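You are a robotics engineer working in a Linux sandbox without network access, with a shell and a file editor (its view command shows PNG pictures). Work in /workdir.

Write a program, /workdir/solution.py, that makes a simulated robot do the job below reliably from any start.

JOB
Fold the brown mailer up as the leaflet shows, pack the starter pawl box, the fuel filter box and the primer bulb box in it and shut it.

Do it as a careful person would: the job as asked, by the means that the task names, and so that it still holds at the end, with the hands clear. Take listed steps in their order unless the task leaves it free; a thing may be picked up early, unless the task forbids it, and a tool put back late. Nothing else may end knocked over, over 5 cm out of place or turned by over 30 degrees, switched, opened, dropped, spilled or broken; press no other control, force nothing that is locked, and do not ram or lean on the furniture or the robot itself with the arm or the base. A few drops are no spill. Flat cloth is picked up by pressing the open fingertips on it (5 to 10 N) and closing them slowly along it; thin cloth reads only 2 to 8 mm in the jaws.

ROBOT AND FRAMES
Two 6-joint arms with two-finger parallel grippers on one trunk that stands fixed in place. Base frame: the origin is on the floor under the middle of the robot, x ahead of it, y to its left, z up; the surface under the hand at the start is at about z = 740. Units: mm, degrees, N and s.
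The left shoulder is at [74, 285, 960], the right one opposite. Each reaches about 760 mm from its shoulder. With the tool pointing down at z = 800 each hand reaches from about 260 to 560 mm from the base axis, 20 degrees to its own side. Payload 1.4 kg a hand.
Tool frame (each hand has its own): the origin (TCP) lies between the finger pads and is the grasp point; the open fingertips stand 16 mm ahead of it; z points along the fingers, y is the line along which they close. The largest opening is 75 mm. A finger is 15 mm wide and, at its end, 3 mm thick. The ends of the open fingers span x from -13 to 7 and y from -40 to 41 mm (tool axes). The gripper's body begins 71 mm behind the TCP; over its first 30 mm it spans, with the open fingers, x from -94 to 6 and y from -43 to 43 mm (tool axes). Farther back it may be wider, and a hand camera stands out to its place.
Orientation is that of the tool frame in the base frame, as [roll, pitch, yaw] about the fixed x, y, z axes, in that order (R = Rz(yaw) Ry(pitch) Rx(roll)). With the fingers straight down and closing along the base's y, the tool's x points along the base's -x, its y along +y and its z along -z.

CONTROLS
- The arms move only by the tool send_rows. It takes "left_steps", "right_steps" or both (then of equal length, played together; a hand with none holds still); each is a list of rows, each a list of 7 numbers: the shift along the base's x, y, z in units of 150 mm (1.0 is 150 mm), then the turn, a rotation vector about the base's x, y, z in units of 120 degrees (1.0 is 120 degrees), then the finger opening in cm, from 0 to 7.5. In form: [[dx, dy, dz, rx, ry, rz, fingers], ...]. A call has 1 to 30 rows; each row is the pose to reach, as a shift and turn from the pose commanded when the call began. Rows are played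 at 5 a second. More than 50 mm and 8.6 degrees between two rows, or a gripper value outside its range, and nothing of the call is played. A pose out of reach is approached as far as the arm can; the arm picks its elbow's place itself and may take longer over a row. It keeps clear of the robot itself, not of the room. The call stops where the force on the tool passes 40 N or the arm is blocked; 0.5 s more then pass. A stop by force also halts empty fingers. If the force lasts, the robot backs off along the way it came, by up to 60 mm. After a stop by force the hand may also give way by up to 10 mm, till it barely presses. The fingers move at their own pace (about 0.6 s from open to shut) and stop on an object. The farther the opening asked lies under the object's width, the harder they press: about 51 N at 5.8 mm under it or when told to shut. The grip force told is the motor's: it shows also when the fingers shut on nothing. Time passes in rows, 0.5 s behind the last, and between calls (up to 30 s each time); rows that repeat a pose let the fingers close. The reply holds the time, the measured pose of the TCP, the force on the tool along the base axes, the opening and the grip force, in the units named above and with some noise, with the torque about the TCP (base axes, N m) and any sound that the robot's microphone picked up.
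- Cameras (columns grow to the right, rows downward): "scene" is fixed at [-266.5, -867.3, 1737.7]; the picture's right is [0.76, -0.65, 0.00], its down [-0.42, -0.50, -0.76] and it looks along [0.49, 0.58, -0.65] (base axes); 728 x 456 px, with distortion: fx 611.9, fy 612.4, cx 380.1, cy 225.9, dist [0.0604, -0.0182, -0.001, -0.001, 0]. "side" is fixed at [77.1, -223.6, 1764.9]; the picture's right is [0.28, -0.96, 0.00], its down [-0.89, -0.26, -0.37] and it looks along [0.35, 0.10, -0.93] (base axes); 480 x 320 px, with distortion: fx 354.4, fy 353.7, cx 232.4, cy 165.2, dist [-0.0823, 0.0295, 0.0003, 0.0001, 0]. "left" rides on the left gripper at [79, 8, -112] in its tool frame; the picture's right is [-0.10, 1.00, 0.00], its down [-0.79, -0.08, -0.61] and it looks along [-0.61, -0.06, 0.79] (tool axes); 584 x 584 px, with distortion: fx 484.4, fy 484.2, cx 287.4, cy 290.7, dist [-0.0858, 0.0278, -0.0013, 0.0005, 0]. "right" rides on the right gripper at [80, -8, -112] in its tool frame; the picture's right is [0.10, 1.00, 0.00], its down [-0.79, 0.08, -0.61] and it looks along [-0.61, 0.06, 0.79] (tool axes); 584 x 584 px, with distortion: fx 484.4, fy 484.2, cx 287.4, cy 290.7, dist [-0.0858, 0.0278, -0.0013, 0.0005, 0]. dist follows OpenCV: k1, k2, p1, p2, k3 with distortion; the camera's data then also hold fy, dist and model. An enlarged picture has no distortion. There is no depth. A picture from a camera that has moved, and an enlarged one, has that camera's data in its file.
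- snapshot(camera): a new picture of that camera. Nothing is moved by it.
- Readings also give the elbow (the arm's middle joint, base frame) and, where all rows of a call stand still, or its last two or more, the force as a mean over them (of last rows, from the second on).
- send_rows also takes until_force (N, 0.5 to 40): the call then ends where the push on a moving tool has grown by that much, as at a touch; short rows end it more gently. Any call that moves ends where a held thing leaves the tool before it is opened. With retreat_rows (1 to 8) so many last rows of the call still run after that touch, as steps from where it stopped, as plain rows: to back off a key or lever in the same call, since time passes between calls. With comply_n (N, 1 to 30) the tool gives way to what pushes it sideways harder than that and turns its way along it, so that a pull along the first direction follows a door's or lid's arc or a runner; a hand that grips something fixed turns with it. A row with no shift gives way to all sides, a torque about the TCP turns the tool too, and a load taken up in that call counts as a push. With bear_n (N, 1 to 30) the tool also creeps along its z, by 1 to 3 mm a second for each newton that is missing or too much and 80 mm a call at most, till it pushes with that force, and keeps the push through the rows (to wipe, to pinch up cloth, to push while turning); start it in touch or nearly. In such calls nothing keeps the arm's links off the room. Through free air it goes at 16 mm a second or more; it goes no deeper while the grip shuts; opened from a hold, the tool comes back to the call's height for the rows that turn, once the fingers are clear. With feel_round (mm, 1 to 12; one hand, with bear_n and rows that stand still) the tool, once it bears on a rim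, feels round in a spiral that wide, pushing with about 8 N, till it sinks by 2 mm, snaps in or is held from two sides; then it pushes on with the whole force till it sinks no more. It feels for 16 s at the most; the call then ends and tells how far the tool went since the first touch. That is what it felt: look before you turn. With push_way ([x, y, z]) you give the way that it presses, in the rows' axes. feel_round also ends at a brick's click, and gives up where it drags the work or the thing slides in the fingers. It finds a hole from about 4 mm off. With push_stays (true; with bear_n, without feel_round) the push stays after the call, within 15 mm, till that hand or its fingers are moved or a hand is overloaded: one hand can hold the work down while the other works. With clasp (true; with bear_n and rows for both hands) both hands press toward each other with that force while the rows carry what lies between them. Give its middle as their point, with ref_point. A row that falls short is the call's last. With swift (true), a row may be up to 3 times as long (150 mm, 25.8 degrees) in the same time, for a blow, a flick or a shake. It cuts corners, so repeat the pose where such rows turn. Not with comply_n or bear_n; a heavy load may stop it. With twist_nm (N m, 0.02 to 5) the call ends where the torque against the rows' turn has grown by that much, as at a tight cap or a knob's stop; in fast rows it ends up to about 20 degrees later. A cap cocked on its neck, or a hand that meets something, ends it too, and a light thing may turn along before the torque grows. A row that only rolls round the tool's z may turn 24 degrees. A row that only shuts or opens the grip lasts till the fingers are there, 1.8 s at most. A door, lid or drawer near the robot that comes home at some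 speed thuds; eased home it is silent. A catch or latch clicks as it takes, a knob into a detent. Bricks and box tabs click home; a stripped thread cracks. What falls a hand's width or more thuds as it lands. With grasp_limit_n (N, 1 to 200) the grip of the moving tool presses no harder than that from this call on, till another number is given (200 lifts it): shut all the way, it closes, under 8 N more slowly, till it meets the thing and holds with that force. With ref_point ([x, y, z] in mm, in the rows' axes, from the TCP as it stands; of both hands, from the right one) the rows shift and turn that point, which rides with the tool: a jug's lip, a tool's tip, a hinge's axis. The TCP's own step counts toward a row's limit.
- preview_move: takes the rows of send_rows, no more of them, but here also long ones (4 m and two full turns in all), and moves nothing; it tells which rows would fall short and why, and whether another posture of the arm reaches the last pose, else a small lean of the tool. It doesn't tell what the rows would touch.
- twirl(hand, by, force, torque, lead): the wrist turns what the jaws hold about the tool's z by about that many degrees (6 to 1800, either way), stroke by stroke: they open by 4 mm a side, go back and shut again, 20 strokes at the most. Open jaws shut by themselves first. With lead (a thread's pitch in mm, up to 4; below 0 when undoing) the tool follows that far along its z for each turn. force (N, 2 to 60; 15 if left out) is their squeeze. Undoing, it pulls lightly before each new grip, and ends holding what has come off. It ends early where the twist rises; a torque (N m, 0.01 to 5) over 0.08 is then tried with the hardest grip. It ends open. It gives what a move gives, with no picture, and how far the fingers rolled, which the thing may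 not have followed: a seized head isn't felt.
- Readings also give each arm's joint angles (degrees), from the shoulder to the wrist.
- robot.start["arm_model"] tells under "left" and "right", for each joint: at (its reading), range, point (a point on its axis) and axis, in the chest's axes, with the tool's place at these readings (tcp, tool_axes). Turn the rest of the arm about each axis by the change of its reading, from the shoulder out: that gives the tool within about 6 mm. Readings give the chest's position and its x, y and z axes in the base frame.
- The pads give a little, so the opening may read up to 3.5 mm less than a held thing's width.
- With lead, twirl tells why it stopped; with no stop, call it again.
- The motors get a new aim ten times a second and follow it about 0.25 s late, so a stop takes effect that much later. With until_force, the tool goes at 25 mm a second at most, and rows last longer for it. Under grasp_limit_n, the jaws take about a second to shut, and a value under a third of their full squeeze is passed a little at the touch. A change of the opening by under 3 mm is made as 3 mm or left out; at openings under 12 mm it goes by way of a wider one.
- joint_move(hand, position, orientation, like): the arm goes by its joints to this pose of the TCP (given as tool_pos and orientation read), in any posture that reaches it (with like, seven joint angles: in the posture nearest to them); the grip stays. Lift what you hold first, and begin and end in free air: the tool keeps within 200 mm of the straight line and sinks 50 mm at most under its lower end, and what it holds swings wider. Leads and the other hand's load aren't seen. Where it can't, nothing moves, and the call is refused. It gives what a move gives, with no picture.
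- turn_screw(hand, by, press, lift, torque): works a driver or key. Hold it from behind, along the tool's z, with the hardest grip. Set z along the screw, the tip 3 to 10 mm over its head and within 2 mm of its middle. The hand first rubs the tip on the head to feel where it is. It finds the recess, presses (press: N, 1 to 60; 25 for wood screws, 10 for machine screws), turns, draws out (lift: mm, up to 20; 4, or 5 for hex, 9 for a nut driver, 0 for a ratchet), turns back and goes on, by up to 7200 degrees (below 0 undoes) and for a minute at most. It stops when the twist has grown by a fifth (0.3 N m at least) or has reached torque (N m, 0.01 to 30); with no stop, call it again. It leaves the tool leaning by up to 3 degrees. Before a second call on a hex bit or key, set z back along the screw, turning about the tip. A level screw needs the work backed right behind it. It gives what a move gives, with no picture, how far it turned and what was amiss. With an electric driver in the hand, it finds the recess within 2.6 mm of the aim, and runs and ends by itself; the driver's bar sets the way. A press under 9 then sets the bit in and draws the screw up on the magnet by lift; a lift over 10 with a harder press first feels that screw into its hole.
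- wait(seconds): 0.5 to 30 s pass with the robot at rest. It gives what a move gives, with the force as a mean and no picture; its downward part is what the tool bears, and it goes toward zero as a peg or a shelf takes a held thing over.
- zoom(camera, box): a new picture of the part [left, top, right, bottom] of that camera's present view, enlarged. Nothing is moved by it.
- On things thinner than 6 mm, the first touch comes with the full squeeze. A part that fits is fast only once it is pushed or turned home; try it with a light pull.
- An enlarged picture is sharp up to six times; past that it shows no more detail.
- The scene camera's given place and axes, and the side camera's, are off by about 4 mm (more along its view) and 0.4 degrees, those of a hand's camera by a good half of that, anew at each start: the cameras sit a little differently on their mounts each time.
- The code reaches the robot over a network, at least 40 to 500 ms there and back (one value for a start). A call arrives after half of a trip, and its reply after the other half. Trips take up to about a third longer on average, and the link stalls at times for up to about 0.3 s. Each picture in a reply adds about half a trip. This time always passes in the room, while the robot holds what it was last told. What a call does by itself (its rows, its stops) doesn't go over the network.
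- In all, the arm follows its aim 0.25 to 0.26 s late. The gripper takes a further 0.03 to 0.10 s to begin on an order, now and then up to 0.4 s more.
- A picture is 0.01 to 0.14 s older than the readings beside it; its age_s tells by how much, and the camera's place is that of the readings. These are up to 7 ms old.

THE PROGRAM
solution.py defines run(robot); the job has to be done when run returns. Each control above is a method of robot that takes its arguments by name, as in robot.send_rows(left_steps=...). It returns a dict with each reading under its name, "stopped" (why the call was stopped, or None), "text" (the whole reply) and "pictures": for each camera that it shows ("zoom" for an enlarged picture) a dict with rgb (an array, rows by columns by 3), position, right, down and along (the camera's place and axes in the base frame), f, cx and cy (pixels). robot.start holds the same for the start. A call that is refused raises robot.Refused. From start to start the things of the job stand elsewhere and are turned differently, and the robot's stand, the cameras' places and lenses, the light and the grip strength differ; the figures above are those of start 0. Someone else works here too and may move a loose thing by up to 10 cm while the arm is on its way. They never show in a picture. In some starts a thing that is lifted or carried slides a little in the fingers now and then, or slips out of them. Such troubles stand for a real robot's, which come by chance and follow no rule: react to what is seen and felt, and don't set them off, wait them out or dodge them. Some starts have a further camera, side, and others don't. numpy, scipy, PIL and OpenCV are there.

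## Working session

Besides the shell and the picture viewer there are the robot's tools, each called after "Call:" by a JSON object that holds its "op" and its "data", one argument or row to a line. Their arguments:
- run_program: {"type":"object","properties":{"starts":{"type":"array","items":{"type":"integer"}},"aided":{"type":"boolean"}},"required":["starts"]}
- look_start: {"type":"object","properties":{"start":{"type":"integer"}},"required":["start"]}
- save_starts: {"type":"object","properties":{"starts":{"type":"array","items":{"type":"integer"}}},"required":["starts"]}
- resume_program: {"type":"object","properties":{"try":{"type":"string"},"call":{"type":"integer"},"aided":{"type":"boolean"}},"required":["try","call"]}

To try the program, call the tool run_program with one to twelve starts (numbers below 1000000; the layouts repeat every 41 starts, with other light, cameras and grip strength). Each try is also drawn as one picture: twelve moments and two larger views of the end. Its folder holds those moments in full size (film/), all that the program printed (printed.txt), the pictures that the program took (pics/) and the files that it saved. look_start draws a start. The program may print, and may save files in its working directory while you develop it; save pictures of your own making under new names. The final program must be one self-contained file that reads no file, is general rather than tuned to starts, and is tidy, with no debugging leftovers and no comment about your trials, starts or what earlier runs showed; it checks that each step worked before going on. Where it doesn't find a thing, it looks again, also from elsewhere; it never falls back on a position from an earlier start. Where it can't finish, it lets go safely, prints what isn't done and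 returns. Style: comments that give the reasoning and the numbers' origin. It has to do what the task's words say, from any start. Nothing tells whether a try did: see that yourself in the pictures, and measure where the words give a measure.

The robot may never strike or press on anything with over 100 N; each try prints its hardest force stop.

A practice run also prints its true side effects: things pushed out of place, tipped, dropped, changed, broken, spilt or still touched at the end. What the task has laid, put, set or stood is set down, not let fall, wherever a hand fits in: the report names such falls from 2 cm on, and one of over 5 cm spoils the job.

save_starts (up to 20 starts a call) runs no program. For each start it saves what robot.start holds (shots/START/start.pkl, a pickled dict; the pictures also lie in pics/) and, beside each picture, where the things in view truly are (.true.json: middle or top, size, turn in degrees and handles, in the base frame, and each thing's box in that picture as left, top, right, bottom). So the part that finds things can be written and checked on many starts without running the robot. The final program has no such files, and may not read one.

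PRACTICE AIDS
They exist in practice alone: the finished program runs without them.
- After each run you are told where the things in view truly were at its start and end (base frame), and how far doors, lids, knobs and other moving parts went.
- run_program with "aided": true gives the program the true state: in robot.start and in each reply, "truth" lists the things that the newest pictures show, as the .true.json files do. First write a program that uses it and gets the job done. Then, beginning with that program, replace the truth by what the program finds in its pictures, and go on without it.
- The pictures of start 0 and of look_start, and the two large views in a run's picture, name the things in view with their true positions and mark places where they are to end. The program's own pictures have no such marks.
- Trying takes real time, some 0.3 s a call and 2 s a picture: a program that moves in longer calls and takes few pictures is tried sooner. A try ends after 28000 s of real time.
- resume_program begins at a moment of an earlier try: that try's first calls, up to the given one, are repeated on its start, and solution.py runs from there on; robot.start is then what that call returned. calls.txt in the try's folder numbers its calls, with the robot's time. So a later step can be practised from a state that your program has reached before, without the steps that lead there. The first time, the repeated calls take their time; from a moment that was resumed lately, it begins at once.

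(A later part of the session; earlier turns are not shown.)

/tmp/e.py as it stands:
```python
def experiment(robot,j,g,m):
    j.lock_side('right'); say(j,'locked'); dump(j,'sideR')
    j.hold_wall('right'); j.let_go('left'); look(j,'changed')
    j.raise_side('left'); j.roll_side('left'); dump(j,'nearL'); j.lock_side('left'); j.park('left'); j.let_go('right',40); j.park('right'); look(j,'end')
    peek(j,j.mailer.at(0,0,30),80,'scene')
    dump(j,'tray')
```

```bash
cd /workdir && ls . src dev runs | head -150 && wc -l src/*.py dev/*.py && cat dev/mk.sh && cat dev/harness.py
```

```text
.:
__pycache__
dev
pics
runs
shots
solution.py
src
start0

dev:
apex.py
cal.pkl
cal1.py
cal2.py
cal3.py
cal4.py
clear.py
common.py
dry.py
e_roll.py
e_scoop.py
geo.py
harness.py
kin.py
kp.py
kp2.py
lay.py
lib0.py
load.py
mk.sh
mont.py
plot.py
rect.png
show.sh
vis.py

runs:
002_start0
003_start2
004_start12
005_start19
006_start19
007_start19
008_start19
009_start19
010_start19
011_start19
012_start14
012_start19
013_start14
013_start16
013_start19
014_start2
015_start2
016_start2
017_start2
018_start2
019_start2
020_start2
021_start2
022_start2
023_start2
024_start2
025_start2
026_start2
027_start2
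028_start2
029_start2
030_start2
031_start2
032_start2
033_start2
034_start2
035_start2
036_start2
037_start2
038_start2
039_start2
040_start2
041_start2
042_start2
043_start2
044_start2
045_start2
046_start2
047_start2
048_start2
049_start2
050_start2
051_start2
052_start2
053_start2
054_start2
055_start2
056_start2
057_start2
058_start2
059_start2
060_start2
061_start2
062_start2
063_start2
064_start2
065_start2
066_start2
067_start2
068_start2

src:
a_geo.py
b_rig.py
c_card.py
d_cam.py
f_job.py
g_fold.py
   190 src/a_geo.py
   212 src/b_rig.py
    85 src/c_card.py
   205 src/d_cam.py
   174 src/f_job.py
   259 src/g_fold.py
    29 dev/apex.py
    29 dev/cal1.py
    30 dev/cal2.py
    46 dev/cal3.py
    28 dev/cal4.py
    49 dev/clear.py
    29 dev/common.py
    35 dev/dry.py
    17 dev/e_roll.py
    34 dev/e_scoop.py
     7 dev/geo.py
    93 dev/harness.py
    17 dev/kin.py
    23 dev/kp.py
    14 dev/kp2.py
    18 dev/lay.py
   116 dev/lib0.py
     3 dev/load.py
    23 dev/mont.py
    11 dev/plot.py
    79 dev/vis.py
  1855 total
#!/bin/bash
# mk.sh [run-prefix tag]
cd /workdir; cat src/*.py dev/harness.py /tmp/e.py > solution.py
if [ -n "$1" ]; then d=$(ls -d runs/$1* | head -1); echo "STATE='''$(cat $d/state_$2.txt)'''" >> solution.py; grep "CHECKPOINT $2 " $d/log.txt; tail -1 $d/calls.txt; fi
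python3 -m py_compile solution.py


# ======== development harness
import pickle, base64, zlib, time
np.set_printoptions(precision=1, suppress=True, linewidth=200)
def print(*a):
    with open('log.txt','a') as f: f.write(' '.join(str(x) for x in a)+'\n')
def truth(r): return {t['name'].replace('brown mailer ','').replace('brown mailer','M'):t for t in r.get('truth',[])}
SHORT={'front wall':'F','back wall':'B','lid':'L','tuck flap':'T','right outer wall':'RO','right wall top':'RT','right inner wall':'RI','left outer wall':'LO','left wall top':'LT','left inner wall':'LI','right front ear':'RFe','right back ear':'RBe','left front ear':'LFe','left back ear':'LBe','right lid wing':'Rw','left lid wing':'Lw'}
def angles(r):
    t=truth(r); m=t.get('M',{})
    return f"M{[int(x) for x in m.get('centre',[])]} {m.get('yaw')} t{m.get('tilt')} "+' '.join(f"{SHORT[k]}={t[k]['now']:.1f}" for k in SHORT if k in t and abs(t[k]['now'])>0.4)
class Rec:
    def __init__(s,robot): s._r=robot; s.start=robot.start; s.Refused=robot.Refused; s.log=[('start',{},robot.start)]
    def __getattr__(s,n):
        if n.startswith('__'): raise AttributeError(n)
        def f(**k):
            r=getattr(s._r,n)(**k); s.log.append((n,k,r)); return r
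        return f
    def save(s): pickle.dump(s.log,open('rec.pkl','wb'))
def true_mailer(r,old=None):
    t=truth(r); m=t['M']; M=Mailer(*m['centre'][:2],m['yaw'],old and old.angles)
    for k,n in NAMES.items():
        if k in t: M.angles[n]=t[k]['now']
    return M
NAMES={'front wall':'front','back wall':'back','lid':'lid','tuck flap':'tuck','right outer wall':'outerR','right wall top':'topR','right inner wall':'innerR','left outer wall':'outerL','left wall top':'topL','left inner wall':'innerL','right front ear':'frontearR','right back ear':'backearR','left front ear':'frontearL','left back ear':'backearL','right lid wing':'wingR','left lid wing':'wingL'}
def dump(job,tag):
    r=job.rig.robot; job.rig.robot=None; rep=job.rig.reply; job.rig.reply=None
    def flat(o):
        if isinstance(o,(Rig,Arm,ArmModel,Step,Mailer,Sample,Job)): return {'__c':type(o).__name__,**{k:flat(v) for k,v in o.__dict__.items()}}
        if isinstance(o,dict): return {k:flat(v) for k,v in o.items()}
        if isinstance(o,list): return [flat(v) for v in o]
        return o
    open(f'state_{tag}.txt','w').write(base64.b85encode(zlib.compress(pickle.dumps(flat(job)))).decode())
    job.rig.robot=r; job.rig.reply=rep; print('CHECKPOINT',tag,'clock',rep['clock'],'calls',len(r.log)-1)
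def restore(robot,text):
    def un(o):
        if isinstance(o,dict) and '__c' in o:
            x=object.__new__(globals()[o['__c']]); x.__dict__.update({k:un(v) for k,v in o.items() if k!='__c'}); return x
        if isinstance(o,dict): return {k:un(v) for k,v in o.items()}
        if isinstance(o,list): return [un(v) for v in o]
        return o
    job=un(pickle.loads(zlib.decompress(base64.b85decode(text)))); fresh=Job(robot)
    for k,v in fresh.__dict__.items(): job.__dict__.setdefault(k,v)
    for k,v in fresh.rig.__dict__.items(): job.rig.__dict__.setdefault(k,v)
    for a in job.rig.arms.values(): a.step.push=np.r_[a.step.push,0,0,0][:6]
    job.rig.robot=robot; job.rig.reply=robot.start; return job
def say(job,tag,*hands):
    g=job.rig; m=job.mailer
    print(tag,*[f"{h[0]} {m.local(g.arms[h].pose()[0])} miss {g.miss(h)@m.axes} F{g.arms[h].push()@m.axes} o{g.arms[h].gap:.0f}" for h in hands],angles(g.reply),*g.heard); g.heard.clear()
def peek(job,X,half=70,cam='scene'):
    v=View(PICS[cam]); c=v.project(X); H,W=v.rgb.shape[:2]; hw=half*W/H; c=np.clip(c,[hw,half],[W-hw,H-half])
    return job.rig.robot.zoom(camera=cam,box=[int(c[0]-hw),int(c[1]-half),int(c[0]+hw),int(c[1]+half)])
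Job.note=lambda j,tag,*h: say(j,tag,*h)
FING=np.array([(0,2,-5,5),(-6,4,-22,10),(-8,9,-45,14),(-32,10,-52,13),(-10,13,-70,16),(-45,13,-70,16),(-80,13,-76,14)],float)
BODY=np.array([(-10,30,-92,17),(-10,-30,-92,17),(-78,30,-92,17),(-78,-30,-92,17),(-44,25,-95,21),(-44,-25,-95,21),(-82,0,-112,16),(-44,0,-125,30),(-44,0,-160,30),(20,2,-138,6),(50,5,-138,6),(86,8,-137,16)],float)
def balls(side,q,op):
    P,R,pts,ax=chain(side,q)
    b=np.vstack([(FING+[0,op/2,0,0])*[1,s,1,1] for s in(1,-1)]+[BODY*[1,side,1,1]])
    return np.vstack([P+b[:,:3]@R.T,pts[4],pts[4]+68*ax[4],pts[3],(pts[3]+pts[4])/2]),np.r_[b[:,3],36,33,42,36]
def armgap(ql,ol,qr,orr,fingers=True):
    c1,r1=balls(1,ql,ol); c2,r2=balls(-1,qr,orr); D=np.linalg.norm(c1[:,None]-c2,axis=2)-r1[:,None]-r2
    if not fingers: D[:14,:14]=999; D[[0,1,7,8]]=999; D[:,[0,1,7,8]]=999
    return D.min()
def posed(name,P,R,op,push=(0,0,0),finger=0):
    a=Arm(name); a.model=ArmModel(a.side,np.zeros(23)); q=inverse(a.side,np.asarray(P,float)-finger*op/2*R[:,1],R)
    return None if q is None else (q,q+a.load(q,np.asarray(push,float))*(1/STIFFNESS+ArmModel(1).flex),op)
def report(l,r):
    if l is None or r is None: return 'unreachable'
    return f"margin {margin(l[0]):.0f}/{margin(l[1]):.0f} {margin(r[0]):.0f}/{margin(r[1]):.0f} body {body_clearance(1,l[1]):.0f} {body_clearance(-1,r[1]):.0f} gap real {armgap(l[0],l[2],r[0],r[2]):.0f} cmd {armgap(l[1],l[2],r[1],r[2],False):.0f}"
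_old_lost=Rig.lost_track
def _lost(self,names):
    if 'held thing left' in str(self.reply['stopped']): return _old_lost(self,names)
    raise Trouble('STOP '+str(self.reply['stopped'])+str([l for l in self.reply['text'].split('\n') if 'reach' in l]))
Rig.lost_track=_lost
PICS={}
def run(robot):
    robot=Rec(robot)
    try:
        if 'STATE' in globals():
            j=restore(robot,STATE); PICS['scene']=robot.snapshot(camera='scene')['pictures']['scene']
        else: j=Job(robot); PICS['scene']=robot.start['pictures']['scene']
        experiment(robot,j,j.rig,j.mailer)
    except Exception:
        import traceback; print(traceback.format_exc()[-600:]); print(robot.log[-1][2]['text'][:400])
    for n,k,r in robot.log:
        r.pop('pictures',None) if n not in('snapshot','zoom','start') else None
    robot.save()
def look(j,tag='',cam='side'):
    j.rig.robot.snapshot(camera=cam); j.rig.take(j.rig.robot.wait(seconds=.5)); j.mailer=true_mailer(j.rig.reply,j.mailer); say(j,tag)
def adopt(j):
    for n,a in j.rig.arms.items(): a.read(j.rig.reply)
Job.log=lambda j,*a: print(*[np.round(x,1) if isinstance(x,(float,list,np.ndarray)) else x for x in a])
```

```bash
cd /workdir && cat src/a_geo.py src/b_rig.py
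```

```text
import cv2
import numpy as np
from scipy.optimize import least_squares
from scipy.spatial import cKDTree
from scipy.spatial.transform import Rotation

BENCH = 740.0
UP = np.array([0.0, 0.0, 1.0])
BACKWARD = np.array([-1.0, 0.0, 0.0])
HANDS = ("left", "right")


class Trouble(Exception):
    """A step did not work and could not be put right."""


# ---------------------------------------------------------------- geometry

def unit(v):
    v = np.asarray(v, float)
    return v / np.linalg.norm(v)


def turn(axis, degrees):
    return Rotation.from_rotvec(unit(axis) * np.radians(degrees)).as_matrix()


def rotvec(R):
    return Rotation.from_matrix(R).as_rotvec()


def sind(a):
    return np.sin(np.radians(a))


def cosd(a):
    return np.cos(np.radians(a))


def wrap(a, period=360.0):
    return (a + period / 2) % period - period / 2


def cross(a, b):
    return np.array([a[1] * b[2] - a[2] * b[1], a[2] * b[0] - a[0] * b[2], a[0] * b[1] - a[1] * b[0]])


def tool_axes(z, x=None, y=None):
    """Tool orientation with the fingers along z and its x (or y) as near to the given one as can be."""
    z = unit(z)
    if x is None:
        x = cross(y, z)
    x = unit(np.asarray(x, float) - np.dot(x, z) * z)
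    return np.stack([x, cross(z, x), z], 1)


# ---------------------------------------------------------------- one arm

# Link lengths from robot.start["arm_model"]. Poses are those of the fingertips' middle, 16 mm ahead of the TCP.
SHOULDER_OUT, UPPER_ARM, FOREARM, FOREARM_DROP, WRIST, TIP_ALONG, TIP_ASIDE = 20, 264, 245, 60, 74, 182.3, 44
TIP_AHEAD = 16.0


def mount_point(side):
    return np.array([60.0, 300.0 * side, 960.0])


def chain(side, q):
    """Fingertip pose, joint points and joint axes for six joint angles in radians."""
    out = np.array([np.cos(q[0]), np.sin(q[0]), 0])
    across = np.array([-out[1], out[0], 0])

    def ray(a):
        return np.sin(a) * out + np.cos(a) * UP

    base = mount_point(side)
    shoulder = base + SHOULDER_OUT * out
    elbow = shoulder + UPPER_ARM * ray(q[1])
    knuckle = elbow + FOREARM * ray(q[1] + q[2]) + FOREARM_DROP * ray(q[1] + q[2] - np.pi / 2)
    link = ray(q[1] + q[2] + q[3])
    wrist = knuckle + WRIST * link
    z = np.cos(q[4]) * link + np.sin(q[4]) * across
    x0 = cross(across, link)
    x = np.cos(q[5]) * x0 + np.sin(q[5]) * cross(z, x0)
    return (wrist + TIP_ASIDE * x + TIP_ALONG * z, np.stack([x, cross(z, x), z], 1),
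            np.array([base, shoulder, elbow, knuckle, wrist, wrist]),
            np.array([UP, across, across, across, -x0, z]))


def inverse(side, P, R):
    """Joint angles (elbow up) for a fingertip pose, or None when it is too far away."""
    w = P - TIP_ASIDE * R[:, 0] - TIP_ALONG * R[:, 2] - mount_point(side)
    swing = np.arctan2(w[1], w[0])
    out = np.array([np.cos(swing), np.sin(swing), 0])
    across = np.array([-out[1], out[0], 0])
    z = R[:, 2]
    pitch = np.arctan2(-z @ out, -z[2])
    link = -np.sin(pitch) * out - np.cos(pitch) * UP
    knuckle = w - WRIST * link
    r, h = knuckle @ out - SHOULDER_OUT, knuckle[2]
    span, fore = np.hypot(r, h), np.hypot(FOREARM, FOREARM_DROP)
    if not 60 < span < UPPER_ARM + fore:
        return None
    lift = np.arctan2(r, h) - np.arccos((UPPER_ARM ** 2 + span ** 2 - fore ** 2) / (2 * UPPER_ARM * span))
    bend = np.arccos((span ** 2 - UPPER_ARM ** 2 - fore ** 2) / (2 * UPPER_ARM * fore)) + np.arctan2(FOREARM_DROP, FOREARM)
    x0 = cross(across, link)
    return np.array([swing, lift, bend, pitch - lift - bend + np.pi, np.arcsin(np.clip(z @ across, -1, 1)),
                     np.arctan2(cross(x0, R[:, 0]) @ z, x0 @ R[:, 0])])


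# Joint ranges from the arm model; the swing is kept to the front and the elbow off its straight end.
LOW = np.radians([-110, -60, 22, -88, -88, -118])
HIGH = np.radians([110, 115, 172, 88, 88, 118])


def margin(q):
    """Degrees left to the nearest joint limit (negative beyond it)."""
    return -90.0 if q is None else float(np.degrees(np.minimum(q - LOW, HIGH - q).min()))


def body_clearance(side, q):
    """Room (mm) left before the robot refuses a pose as too near its own chest plate or column.

    The balls round the hand and the two boxes were fitted to preview_move's answers; they hold to about 7 mm.
    """
    P, R, points, _ = chain(side, q)
    balls = np.array([[90, 10 * side, -139, 48], [-12, 45, -72, 59], [-12, -45, -72, 59], [0, 37, -13, 47], [0, -37, -13, 47]])
    centres, radii = np.vstack([P + balls[:, :3] @ R.T, points[[4, 3]]]), np.r_[balls[:, 3], 69, 82]
    return min((np.linalg.norm(np.maximum(np.maximum(low - centres, centres - high), 0), axis=1) - radii).min()
               for low, high in np.array([[[-200, -416, 814], [130, 416, 840]], [[-200, -40, 0], [5, 40, 2000]]]))


# Balls (x, y, z, radius in the fingertips' frame) that cover a finger and the rest of the hand, measured in pictures.
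FINGER_BALLS = np.array([(0, 2, -5, 6), (-8, 4, -22, 13), (-9, 9, -42, 16), (-34, 9, -50, 14), (-8, 13, -66, 16),
                         (-45, 13, -68, 16), (-80, 13, -73, 17)], float)
HAND_BALLS = np.array([(x, y, -87, 18) for x in (-9, -44, -79) for y in (-27, 27)] + [
    (-44, 0, -125, 31), (-44, 0, -160, 31), (-82, 0, -110, 19), (20, 2, -135, 7), (50, 5, -135, 7), (86, 8, -137, 19)], float)


def arm_balls(side, q, opening):
    """Centres and radii of balls that cover the hand, the wrist with its motor and the forearm."""
    P, R, points, axes = chain(side, q)
    finger = FINGER_BALLS + [0, opening / 2, 0, 0]
    balls = np.vstack([finger, finger * [1, -1, 1, 1], HAND_BALLS * [1, side, 1, 1]])
    wrist = points[4] + np.outer([0, 38, 74], axes[4])
    forearm = np.linspace(points[3], points[2], 6)
    return np.vstack([P + balls[:, :3] @ R.T, wrist, forearm]), np.r_[balls[:, 3], 36, 35, 35, 50, [42] * 5]


def weight_torques(side, q):
    """Rough joint torques (N m) from the links' own weight, which bends the arm a little."""
    P, R, points, axes = chain(side, q)
    masses = ((1.2, (points[1] + points[2]) / 2, 1), (1.0, (points[2] + points[3]) / 2, 2),
              (0.4, points[4], 3), (0.9, P + R @ [-35, 0, -116], 5))
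    torques = np.zeros(6)
    for mass, at, last in masses:
        arm = at - points[:last + 1]
        torques[:last + 1] += 9.81e-3 * mass * (arm[:, 0] * axes[:last + 1, 1] - arm[:, 1] * axes[:last + 1, 0])
    return torques


class ArmModel:
    """Maps the joint readings of one arm to where its fingertips and camera truly are.

    The numbers are: six joint zero errors, a shift and a tilt of the whole arm, six joint flexibilities (degrees
    per N m), and a shift and a turn of the camera on its mount. Their means and spreads were measured by fitting
    this model to hand-camera pictures of the flat blank.
    """

    MEAN = np.array([0, 0, 0, 0, 0, 0, 0, 0, -2, 0, -1.25, 0, .06, .10, .55, .8, .7, 0, 0, 0, 0, 0, 0])
    SPREAD = np.array([1, .7, .7, 3, 3, 4, 8, 6, 4, .3, .3, .001, .03, .04, .15, .25, .4, 2, 2, 1.5, .2, .2, .2])
    PLAY = np.radians([.12, .02, 0, .02, .03, .05])  # gear play: the link trails its motor by this much

    def __init__(self, side, numbers=None):
        self.side = side
        x = self.numbers = self.MEAN.copy() if numbers is None else numbers
        self.zero, self.shift, self.flex = np.radians(x[:6]), x[6:9], np.radians(x[11:17])
        self.tilt = Rotation.from_rotvec(np.radians([x[9], x[10], 0])).as_matrix()
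        self.camera_shift, self.camera_turn = x[17:20], Rotation.from_rotvec(np.radians(x[20:23])).as_matrix()

    def pose(self, q, way=0, torques=None):
        torques = weight_torques(self.side, q) if torques is None else torques
        P, R = chain(self.side, q + self.zero + self.flex * torques - self.PLAY * way)[:2]
        base = mount_point(self.side)
        return base + self.tilt @ (P - base) + self.shift, self.tilt @ R

    def joints(self, P, R):
        base = mount_point(self.side)
        q = inverse(self.side, base + self.tilt.T @ (P - self.shift - base), self.tilt.T @ R)
        return None if q is None else q - self.zero - self.flex * weight_torques(self.side, q - self.zero)


# ---------------------------------------------------------------- moving the arms

# The joints act as springs (N m per radian) behind some friction (the angle by which each trails its aim).
STIFFNESS = np.array([80.0, 80, 80, 10, 10, 10])
FRICTION = np.radians([.23, .7, .45, .45, .45, .33])
OPEN = 75.0


class Step:
    """A point on a hand's way: fingertip place, tool axes, opening, and the force to exert there."""

    def __init__(self, P=None, R=None, opening=None, push=(0, 0, 0), finger=0, lever=(0, 0, 0)):
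        self.P = None if P is None else np.asarray(P, float)
        self.push = np.r_[push, cross(lever, push)] if len(push) == 3 else push
        self.R, self.opening, self.finger = R, opening, finger


class Arm:
    def __init__(self, name):
        self.name, self.side = name, 1 if name == "left" else -1
        self.model = ArmModel(self.side)
        self.q = self.goal = self.aim = None  # joint angles: as read, as wanted, as commanded
        self.way, self.moved = np.zeros(6), np.zeros(6)
        self.step = None
        self.opening = self.gap = OPEN

    def read(self, reply):
        R = Rotation.from_euler("xyz", reply[self.name + "_orientation"], degrees=True).as_matrix()
        self.read_pose = np.array(reply[self.name + "_tool_pos"]) + TIP_AHEAD * R[:, 2], R
        q = inverse(self.side, *self.read_pose)
        if q is None:
            a = np.array(reply[self.name + "_joint angles"])
            q = np.radians([-self.side * a[0], a[1], a[3], a[4], self.side * (a[5] - 90), -self.side * a[6]])
        if self.q is not None:
            self.moved = np.where(abs(q - self.q) > np.radians(.1), np.sign(q - self.q), self.moved)
        self.q, self.gap = q, reply[self.name + "_opening"]
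        self.force = np.array(reply[self.name + "_ft_force"])

    def pose(self):
        return self.model.pose(self.q, self.moved, weight_torques(self.side, self.q) - self.strain())

    def strain(self):
        """Joint torques beyond friction: what the arm presses with."""
        if self.aim is None:
            return np.zeros(6)
        lag = self.aim - self.q
        return STIFFNESS * (lag - np.clip(lag, -FRICTION, FRICTION))

    def push(self):
        """The force at the fingertips that best explains the strain."""
        P, _, points, axes = chain(self.side, self.q)
        scatter = STIFFNESS * FRICTION
        return np.linalg.lstsq(np.cross(axes, P - points) / 1000 / scatter[:, None], self.strain() / scatter, rcond=None)[0]

    def load(self, q, push):
        """Joint torques that give the fingertips this push."""
        P, _, points, axes = chain(self.side, q)
        return np.c_[np.cross(axes, P - points), axes][:, :len(push)] @ push / 1000

    def give(self, way):
        """How many mm the fingertips yield for each newton along this way."""
        torques = self.load(self.q, way)
        return 1000 * torques @ (torques * (1 / STIFFNESS + self.model.flex))

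    def command(self, q, push):
        """The aim that brings the joints to q: ahead of it by their friction and by the spring the push needs."""
        change = q - self.goal
        moving = abs(change) > np.radians(.08)
        self.way = np.where(moving, np.sign(change), self.way)
        self.goal = np.where(moving, q, self.goal)
        give = self.load(q, push) * (1 / STIFFNESS + self.model.flex)
        aim = q + self.way * (FRICTION + ArmModel.PLAY) + give
        return np.clip(aim, LOW + np.radians(.7), HIGH - np.radians(.7))


class Rig:
    """Both arms, moved in true coordinates."""

    def __init__(self, robot):
        self.robot = robot
        self.arms = {name: Arm(name) for name in HANDS}
        self.heard = []
        self.take(robot.start)

    def take(self, reply):
        self.reply = reply
        for arm in self.arms.values():
            arm.read(reply)
        self.heard += [line for line in reply["text"].split("\n") if line.startswith("heard")]

    def jump(self, name, P, R):
        """Go by the joints through free air; this also tells exactly what the arm's aim is."""
        arm = self.arms[name]
        q = arm.model.joints(np.asarray(P, float), R)
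        tip, axes = chain(arm.side, q)[:2]
        a = np.degrees(q)
        self.take(self.robot.joint_move(
            hand=name, position=(tip - TIP_AHEAD * axes[:, 2]).tolist(),
            orientation=Rotation.from_matrix(axes).as_euler("xyz", degrees=True).tolist(),
            like=[-arm.side * a[0], a[1], 0, a[2], a[3], 90 + arm.side * a[4], -arm.side * a[5]]))
        arm.goal, arm.aim, arm.way = q, q, np.zeros(6)
        arm.step = Step(np.asarray(P, float), R, arm.opening)

    def move(self, speed=20.0, pause=0, by_joints=False, **ways):
        """Lead the hands through their steps together, at about `speed` mm a row. Tells whether all was played."""
        options = {k: ways.pop(k) for k in list(ways) if k not in HANDS}
        ways = {name: way if isinstance(way, list) else [way] for name, way in ways.items()}
        rows = {name: [] for name in ways}
        for k in range(max(len(way) for way in ways.values())):
            legs = {name: self.leg(name, way[min(k, len(way) - 1)]) for name, way in ways.items()}
            count = max(self.length(name, *leg, speed, by_joints) for name, leg in legs.items())
            for name, (a, b) in legs.items():
                arm = self.arms[name]
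                for f in np.arange(1, count + 1) / count:
                    if by_joints:
                        q = (1 - f) * self.solve(name, a.P, a.R) + f * self.solve(name, b.P, b.R)
                    else:
                        R = Rotation.from_rotvec(f * rotvec(b.R @ a.R.T)).as_matrix() @ a.R
                        q = self.solve(name, a.P + f * (b.P - a.P), R)
                    rows[name].append((arm.command(q, a.push + f * (b.push - a.push)), b.opening))
                arm.step = b
        return self.play({name: r + r[-1:] * pause for name, r in rows.items()}, **options)

    def leg(self, name, step):
        a = self.arms[name].step
        R = a.R if step.R is None else step.R
        opening = a.opening if step.opening is None else step.opening
        P = a.P if step.P is None else np.asarray(step.P, float) - step.finger * opening / 2 * R[:, 1]
        return a, Step(P, R, opening, step.push)

    def length(self, name, a, b, speed, by_joints):
        far = np.linalg.norm(b.P - a.P) + 2.5 * np.linalg.norm(b.push[:3] - a.push[:3])
        angle = np.linalg.norm(rotvec(b.R @ a.R.T))
        if by_joints:
            angle = abs(self.solve(name, a.P, a.R) - self.solve(name, b.P, b.R)).max()
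        return int(max(1, np.ceil(far / speed), np.ceil(np.degrees(angle) / min(7, speed / 3))))

    def solve(self, name, P, R):
        q = self.arms[name].model.joints(P, R)
        if margin(q) < -3:
            raise Trouble(f"the {name} hand cannot reach {np.round(P)}")
        return np.clip(q, LOW + np.radians(1), HIGH - np.radians(1))

    def play(self, rows, **options):
        """Send joint aims as rows, split so that none exceeds the 50 mm and 8.6 degrees allowed."""
        def tcp(name, q):
            P, R = chain(self.arms[name].side, q)[:2]
            return P - TIP_AHEAD * R[:, 2], R

        for name, part in rows.items():
            room = min(body_clearance(self.arms[name].side, q) for q, _ in part)
            if room < 5:
                print("NEAR BODY", name, room)
        fine = {name: [] for name in rows}
        before = {name: self.arms[name].aim for name in rows}
        for k in range(len(next(iter(rows.values())))):
            ends = [(tcp(name, before[name]), tcp(name, rows[name][k][0])) for name in rows]
            count = int(max(max(np.linalg.norm(b[0] - a[0]) / 44, np.linalg.norm(rotvec(b[1] @ a[1].T)) / .13) for a, b in ends)) + 1
            for name in rows:
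                q, opening = rows[name][k]
                fine[name] += [(before[name] + (q - before[name]) * i / count, opening) for i in range(1, count + 1)]
                before[name] = q
        for first in range(0, len(next(iter(fine.values()))), 30):
            steps = {}
            for name, part in fine.items():
                arm, part = self.arms[name], part[first:first + 30]
                P0, R0 = tcp(name, arm.aim)
                poses = [(*tcp(name, q), opening) for q, opening in part]
                steps[name + "_steps"] = [[*((P - P0) / 150).tolist(), *(np.degrees(rotvec(R @ R0.T)) / 120).tolist(), float(opening) / 10]
                                          for P, R, opening in poses]
                arm.aim, arm.opening = part[-1]
            self.take(self.robot.send_rows(**steps, **options))
            if self.reply["stopped"] or "out of reach" in self.reply["text"]:
                self.lost_track(HANDS if self.reply["stopped"] else fine)
                return False
        return True

    def lost_track(self, names):
        """After a stop the aim is where the arm stands."""
        print("STOP", self.reply["stopped"], [l for l in self.reply["text"].split("\n") if "reach" in l])
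        for name in names:
            arm = self.arms[name]
            arm.goal, arm.aim, arm.way = arm.q, arm.q, np.zeros(6)
            arm.step = Step(*arm.pose(), arm.opening)

    def miss(self, name):
        """How far the fingertips are from where they were sent."""
        arm = self.arms[name]
        return arm.pose()[0] - arm.step.P

    def settle(self, *names, within=1.5, tries=4):
        """In free air: nudge the joints until the fingertips are where they were sent.

        Friction scatters, so a nudge starts out too weak and grows only for a joint that has not got there.
        """
        effort = {name: np.zeros(6) for name in names}
        for _ in range(tries):
            rows = {}
            for name in names:
                arm = self.arms[name]
                if np.linalg.norm(self.miss(name)) < within:
                    continue
                arm.goal = self.solve(name, arm.step.P, arm.step.R)
                error = arm.goal + ArmModel.PLAY * arm.moved - arm.q
                way = np.sign(error) * (abs(error) > np.radians([.1, .1, .1, .15, .15, .3]))
                arm.way = effort[name] = way * np.where(way * effort[name] > 0, abs(effort[name]) + .3, .75)
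                rows[name] = [(np.where(way == 0, arm.q, arm.goal + arm.way * (FRICTION + ArmModel.PLAY)), arm.opening)]
            if not rows:
                return
            self.play(rows)
```

```bash
cd /workdir && cat src/c_card.py src/f_job.py
```

```text
# ---------------------------------------------------------------- the mailer's shape

# Mailer frame: origin under the middle of the floor panel, u to the right, v to the back, z up. Outlines and creases
# were measured in pictures of the flat blank. Each entry: parent, a point of the crease, the way the panel extends
# from it, and its outline.
THICK = 3.0
MID = THICK / 2


def mirrored(half):
    return half + [(-u, v) for u, v in half[::-1] if u]


def panel_table():
    table = {
        "floor": (None, (0, 0), (0, 0), [(98.3, -56.6), (98.3, 56.6), (-98.3, 56.6), (-98.3, -56.6)]),
        "front": ("floor", (0, -56.5), (0, -1), mirrored([(0, -108.5), (5.3, -110), (9.2, -113.8), (10.7, -119.2), (95.1, -119.2), (95.1, -56.6)])),
        "back": ("floor", (0, 56.5), (0, 1), mirrored([(95.1, 56.6), (95.1, 119.6)])),
        "lid": ("back", (0, 119.6), (0, 1), mirrored([(87.6, 119.6), (87.6, 229.2)])),
        "tuck": ("lid", (0, 229.2), (0, 1), mirrored([(82.5, 229.2), (82.5, 264.2), (81.2, 272.2), (76.3, 279.4), (68.8, 284.1), (61.3, 285.5)])),
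    }
    for s, tag in ((1, "R"), (-1, "L")):
        def add(name, parent, crease, outline):
            points = [(s * u, v) for u, v in outline]
            table[name + tag] = (parent, (s * crease, 0), (s, 0), points if s > 0 else points[::-1])

        ear = [(95.1, 59.8), (143.3, 59.8), (146.8, 63.6), (146.8, 101.2), (122.2, 115.2), (95.1, 117.5)]
        inner = [(168.2, -53.4), (228.7, -50.7), (228.7, -40.5), (231.4, -38.6), (231.4, -20.4), (228.7, -18.6)]
        add("outer", "floor", 98.3, [(98.3, -56.8), (103.3, -57.7), (161.2, -57.7), (161.2, 57.7), (103.3, 57.7), (98.3, 56.8)])
        add("top", "outer" + tag, 161.2, [(161.2, -53.7), (168.2, -53.4), (168.2, 53.4), (161.2, 53.7)])
        add("inner", "top" + tag, 168.2, inner + [(u, -v) for u, v in inner[::-1]])
        add("backear", "back", 94.9, ear)
        add("frontear", "front", 94.9, [(u, -v) for u, v in ear[::-1]])
        add("wing", "lid", 87.0, [(87.6, 122.2), (95.3, 123.3), (105.3, 127.7), (114.5, 134.2), (123.1, 142.8), (132, 154.4),
                                  (140.8, 168.7), (140.8, 203.2), (87.6, 222.2)])
    return table


def panel_points(outline, spacing):
    """Points along a panel's border and all over it, on its middle plane."""
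    outline = np.array(outline, np.float32)
    border = [np.linspace(a, b, int(np.linalg.norm(b - a) / spacing) + 2) for a, b in zip(outline, np.roll(outline, -1, 0))]
    grid = np.mgrid[-235:235:spacing, -120:290:spacing].reshape(2, -1).T
    points = np.vstack(border + [p for p in grid if cv2.pointPolygonTest(outline, tuple(map(float, p)), False) > 0])
    return np.c_[points, np.full(len(points), MID)]


PANELS = panel_table()
PANEL_POINTS = {name: panel_points(panel[3], 8) for name, panel in PANELS.items()}


class Mailer:
    """Where the mailer lies and how far each crease is bent."""

    def __init__(self, x, y, yaw, angles=None):
        self.x, self.y, self.yaw = x, y, yaw
        self.angles = dict.fromkeys(PANELS, 0.0) | (angles or {})
        self.axes = turn(UP, yaw)

    def at(self, u, v, z=0.0):
        return np.array([self.x, self.y, BENCH]) + self.axes @ [u, v, z]

    def way(self, u, v, z=0.0):
        return self.axes @ [u, v, z]

    def local(self, P):
        return (np.asarray(P, float) - self.at(0, 0)) @ self.axes

    def frames(self):
        """For each panel the turn and shift that take its flat (u, v, z) to the room."""
        out = {}
        for name, (parent, crease, outward, _) in PANELS.items():
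            if parent is None:
                out[name] = self.axes, self.at(0, 0)
                continue
            R, t = out[parent]
            bend = turn([outward[1], -outward[0], 0], self.angles[name])
            pivot = np.array([*crease, MID])
            out[name] = R @ bend, t + R @ (pivot - bend @ pivot)
        return out

    def points(self):
        return np.vstack([PANEL_POINTS[name] @ R.T + shift for name, (R, shift) in self.frames().items()])


# ---------------------------------------------------------------- the job

POKE = 4.0  # the opening for pushing: nearly shut, but with no squeeze that could nip the card
TOUCH = 5.0  # from the middle of the fingertips to the middle plane of a panel that they push


def leaning(way, degrees, camera):
    """Tool axes for a hand that leans from its fingertips toward `way`, with its camera on the side `camera`."""
    return tool_axes(-cosd(degrees) * UP - sind(degrees) * unit(way), x=camera)


class Crease:
    """A panel's crease. Places are given by how far out from it they are and how far above the parent's outer face."""

    def __init__(self, mailer, panel, aside=0.0):
        parent, point, outward, _ = PANELS[panel]
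        R, shift = mailer.frames()[parent]
        self.out, self.up, self.along = R @ [*outward, 0], R[:, 2], R @ [abs(outward[1]), abs(outward[0]), 0]
        self.origin = shift + R @ [*point, 0] + aside * self.along

    def leaning(self, degrees):
        """Tool axes for a hand that leans outward, square to the crease, with its camera toward the robot."""
        return leaning(self.out, degrees, self.along * np.sign(self.along @ BACKWARD))

    def at(self, out, up):
        return self.origin + self.way(out, up)

    def way(self, out, up):
        return out * self.out + up * self.up

    def polar(self, radius, angle, behind=0.0):
        """A point on the panel when bent by `angle`, or `behind` its middle plane on the outer side."""
        return self.at(0, MID) + self.turned(radius, behind, angle)

    def turned(self, radial, behind, angle):
        return self.way(radial * cosd(angle) + behind * sind(angle), radial * sind(angle) - behind * cosd(angle))

    def angle_at(self, P, behind=0.0):
        """How far the panel is bent when it touches P."""
        d = P - self.at(0, MID)
        out, up = d @ self.out, d @ self.up
        return wrap(np.degrees(np.arctan2(up, out) + np.arcsin(behind / max(np.hypot(out, up), 10))) - 90) + 90


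class Job:
    def __init__(self, robot):
        self.rig = Rig(robot)
        self.mailer = None
        self.samples, self.boxes = [], {}

    def rest(self, name):
        side = self.rig.arms[name].side
        return Step([250, 430 * side, BENCH + 200], leaning([-1, 0, 0], 10, [-1, -.3 * side, 0]), OPEN)

    def park(self, *names):
        for name in names:
            self.travel(name, self.rest(name))

    def room(self, name, opening):
        """A function that tells how much room (mm) the arm has at given joint angles."""
        arm, other = self.rig.arms[name], self.rig.arms["left" if name == "right" else "right"]
        things = cKDTree(np.vstack([self.mailer.points()] + [box.points() for box in self.boxes.values()]))
        others, sizes = map(np.concatenate, zip(*(arm_balls(other.side, q, other.gap) for q in (other.q, other.aim))))

        def room(q):
            centres, radii = arm_balls(arm.side, q + arm.model.zero, opening)
            centres = centres + arm.model.pose(q)[0] - chain(arm.side, q + arm.model.zero)[0]
            apart = np.linalg.norm(centres[:, None] - others, axis=2) - sizes - 15
            free = np.minimum(np.minimum(things.query(centres)[0], centres[:, 2] - BENCH), apart.min(1))
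            return min((free - radii).min(), body_clearance(arm.side, q) + 5)
        return room

    def travel(self, name, step, pause=0):
        """Go through free air to `step`, by the shortest of a few routes that keeps clear of everything known."""
        arm = self.rig.arms[name]
        ends = self.rig.leg(name, step)
        room = self.room(name, max(end.opening for end in ends))
        first, last = (self.rig.solve(name, end.P, end.R) for end in ends)

        def detours(end):
            steps = [Step(end.P + shift, end.R, end.opening) for up in (0, 45, 100, 170)
                     for shift in ([0, 0, up], [-60, 0, up], [0, 90 * arm.side, up], [-90, 120 * arm.side, up])]
            return [(s, q) for s in steps for q in [arm.model.joints(s.P, s.R)] if margin(q) > 0]

        def least(a, b, enough=20.0):
            """The least room on a leg; near the route's ends no more is asked than they have themselves."""
            count = int(np.degrees(abs(b - a).max()) / 4) + 2
            return min(min(room(q), enough) - min(enough, *(r + 1.5 * np.degrees(abs(q - end).max()) for r, end in tight))
                       for q in np.linspace(a, b, count))

        tight = [(room(q), q) for q in (first, last)]
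        starts, goals = ([(s, q, least(q, end)) for s, q in detours(e)] for e, end in zip(ends, (first, last)))
        routes = sorted(((a, b) for a in starts for b in goals), key=lambda r: np.abs(np.diff([first, r[0][1], r[1][1], last], axis=0)).max(1).sum()
                        + 1e-4 * np.linalg.norm([r[0][0].P - ends[0].P, r[1][0].P - ends[1].P]))
        best = -np.inf, [ends[1]]
        for a, b in routes:
            score = min(a[2], b[2])
            if score > best[0]:
                score = min(score, least(a[1], b[1]))
                best = max(best, (score, [s for s, end in zip((a[0], b[0]), ends) if any(s.P != end.P)] + [ends[1]]), key=lambda r: r[0])
            if best[0] > -2:
                break
        self.log('travel', name, best[0], len(best[1]), [r for r, q in tight])
        self.rig.move(**{name: best[1]}, by_joints=True, speed=40, pause=pause)

    def hand_view(self, name):
        arm = self.rig.arms[name]
        view = View(self.rig.robot.snapshot(camera=name)["pictures"][name])
        view.hide_own_fingers(*arm.read_pose, arm.gap)
        return view

    def look_at(self, name, target, sight, distance):
        """Bring the hand's camera `distance` from `target`, looking along `sight`, and take a picture."""
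        arm, room = self.rig.arms[name], self.room(name, OPEN)
        sight, choices = unit(sight), []
        for heading in range(0, 360, 15):
            # the camera sees best over the fingertips, 28 degrees off the tool's z
            R = tool_axes(sight, x=[cosd(heading), sind(heading), 0]) @ turn([0, 1, 0], 24)
            P = target - distance * sight - R @ [80, 8 * arm.side, -128]
            q = arm.model.joints(P, R)
            if margin(q) > 3:
                choices.append((min(room(q), 30) - 8 * abs(q - arm.q).max(), Step(P, R, OPEN)))
        if not choices:
            return None
        self.travel(name, max(choices, key=lambda choice: choice[0])[1], pause=2)
        return self.hand_view(name)

    def survey_poses(self, name, count):
        """Hand poses that look at the flat blank and differ as much as can be in their joint angles."""
        arm, m = self.rig.arms[name], self.mailer
        random = np.random.default_rng(0)
        found = []
        for _ in range(4000):
            P = m.at(random.uniform(-200, 200), random.uniform(-150, 230), random.uniform(55, 150))
            heading = np.radians(random.uniform(-120, 120) - 30 * arm.side)
            R = tool_axes([random.uniform(-.2, 1), -arm.side * random.uniform(-.3, 1.3), -1], x=[-np.cos(heading), -np.sin(heading), 0])
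            camera, sight = P + R @ [80, 0, -128], R @ [-.61, 0, .79]
            body = P + np.array([[-94, 43, -87], [-94, -43, -87], [105, 0, -128], [-44, 0, -200]]) @ R.T
            if sight[2] > -.7 or body[:, 0].min() < 200 or body[:, 2].min() < BENCH + 80 or np.linalg.norm((body - m.at(0, 0))[:, :2], axis=1).max() > 300:
                continue
            seen = ((np.c_[BORDER, np.zeros(len(BORDER))][::20] - m.local(camera)) @ m.axes.T) @ np.stack([R @ [-.79, 0, -.61], R[:, 1], sight], 1)
            seen = seen[:, :2] / seen[:, 2:]
            seen = seen[(seen[:, 0] > -.55) & (seen[:, 0] < -.08) & (abs(seen[:, 1]) < .55)]
            q = arm.model.joints(P, R)
            if len(seen) >= 22 and seen.std(0).min() > .09 and margin(q) > 5 and (P[1] - m.y) * arm.side > -80:
                found.append((q, Step(P, R, OPEN)))
            if len(found) == 80:
                break
        joints = np.array([q for q, _ in found]) / np.radians([20, 20, 25, 30, 25, 70])
        chosen = [int(np.linalg.norm(joints - joints.mean(0), axis=1).argmin())]
        while len(chosen) < min(count, len(found)):
            chosen.append(int(np.linalg.norm(joints[:, None] - joints[chosen], axis=2).min(1).argmax()))
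        return [found[i][1] for i in sorted(chosen, key=lambda i: joints[i, 5])]

    def survey(self, spread=(6, 6, .6)):
        """Look at the flat blank from many hand poses and learn from it where the hands truly are."""
        for name in HANDS:
            arm = self.rig.arms[name]
            for step in self.survey_poses(name, 8):
                self.rig.move(**{name: step}, by_joints=True, speed=35, pause=1)
                view = self.hand_view(name)
                fit = camera_over_blank(view, self.mailer)
                if fit is not None:
                    self.samples.append(Sample(arm, view, fit, fingertip_rays(view, *arm.read_pose, arm.gap)))
            self.park(name)
        self.mailer, misfit = calibrate(self.rig.arms, self.samples, self.mailer, spread)
        print("survey", [s.name[0] for s in self.samples], misfit)

    def best_axes(self, name, places, choices):
        """Of several tool orientations, the one that keeps the arm farthest from its limits at all the places."""
        model = self.rig.arms[name].model
        return max(choices, key=lambda R: min(margin(model.joints(P, R)) for P in places))
```

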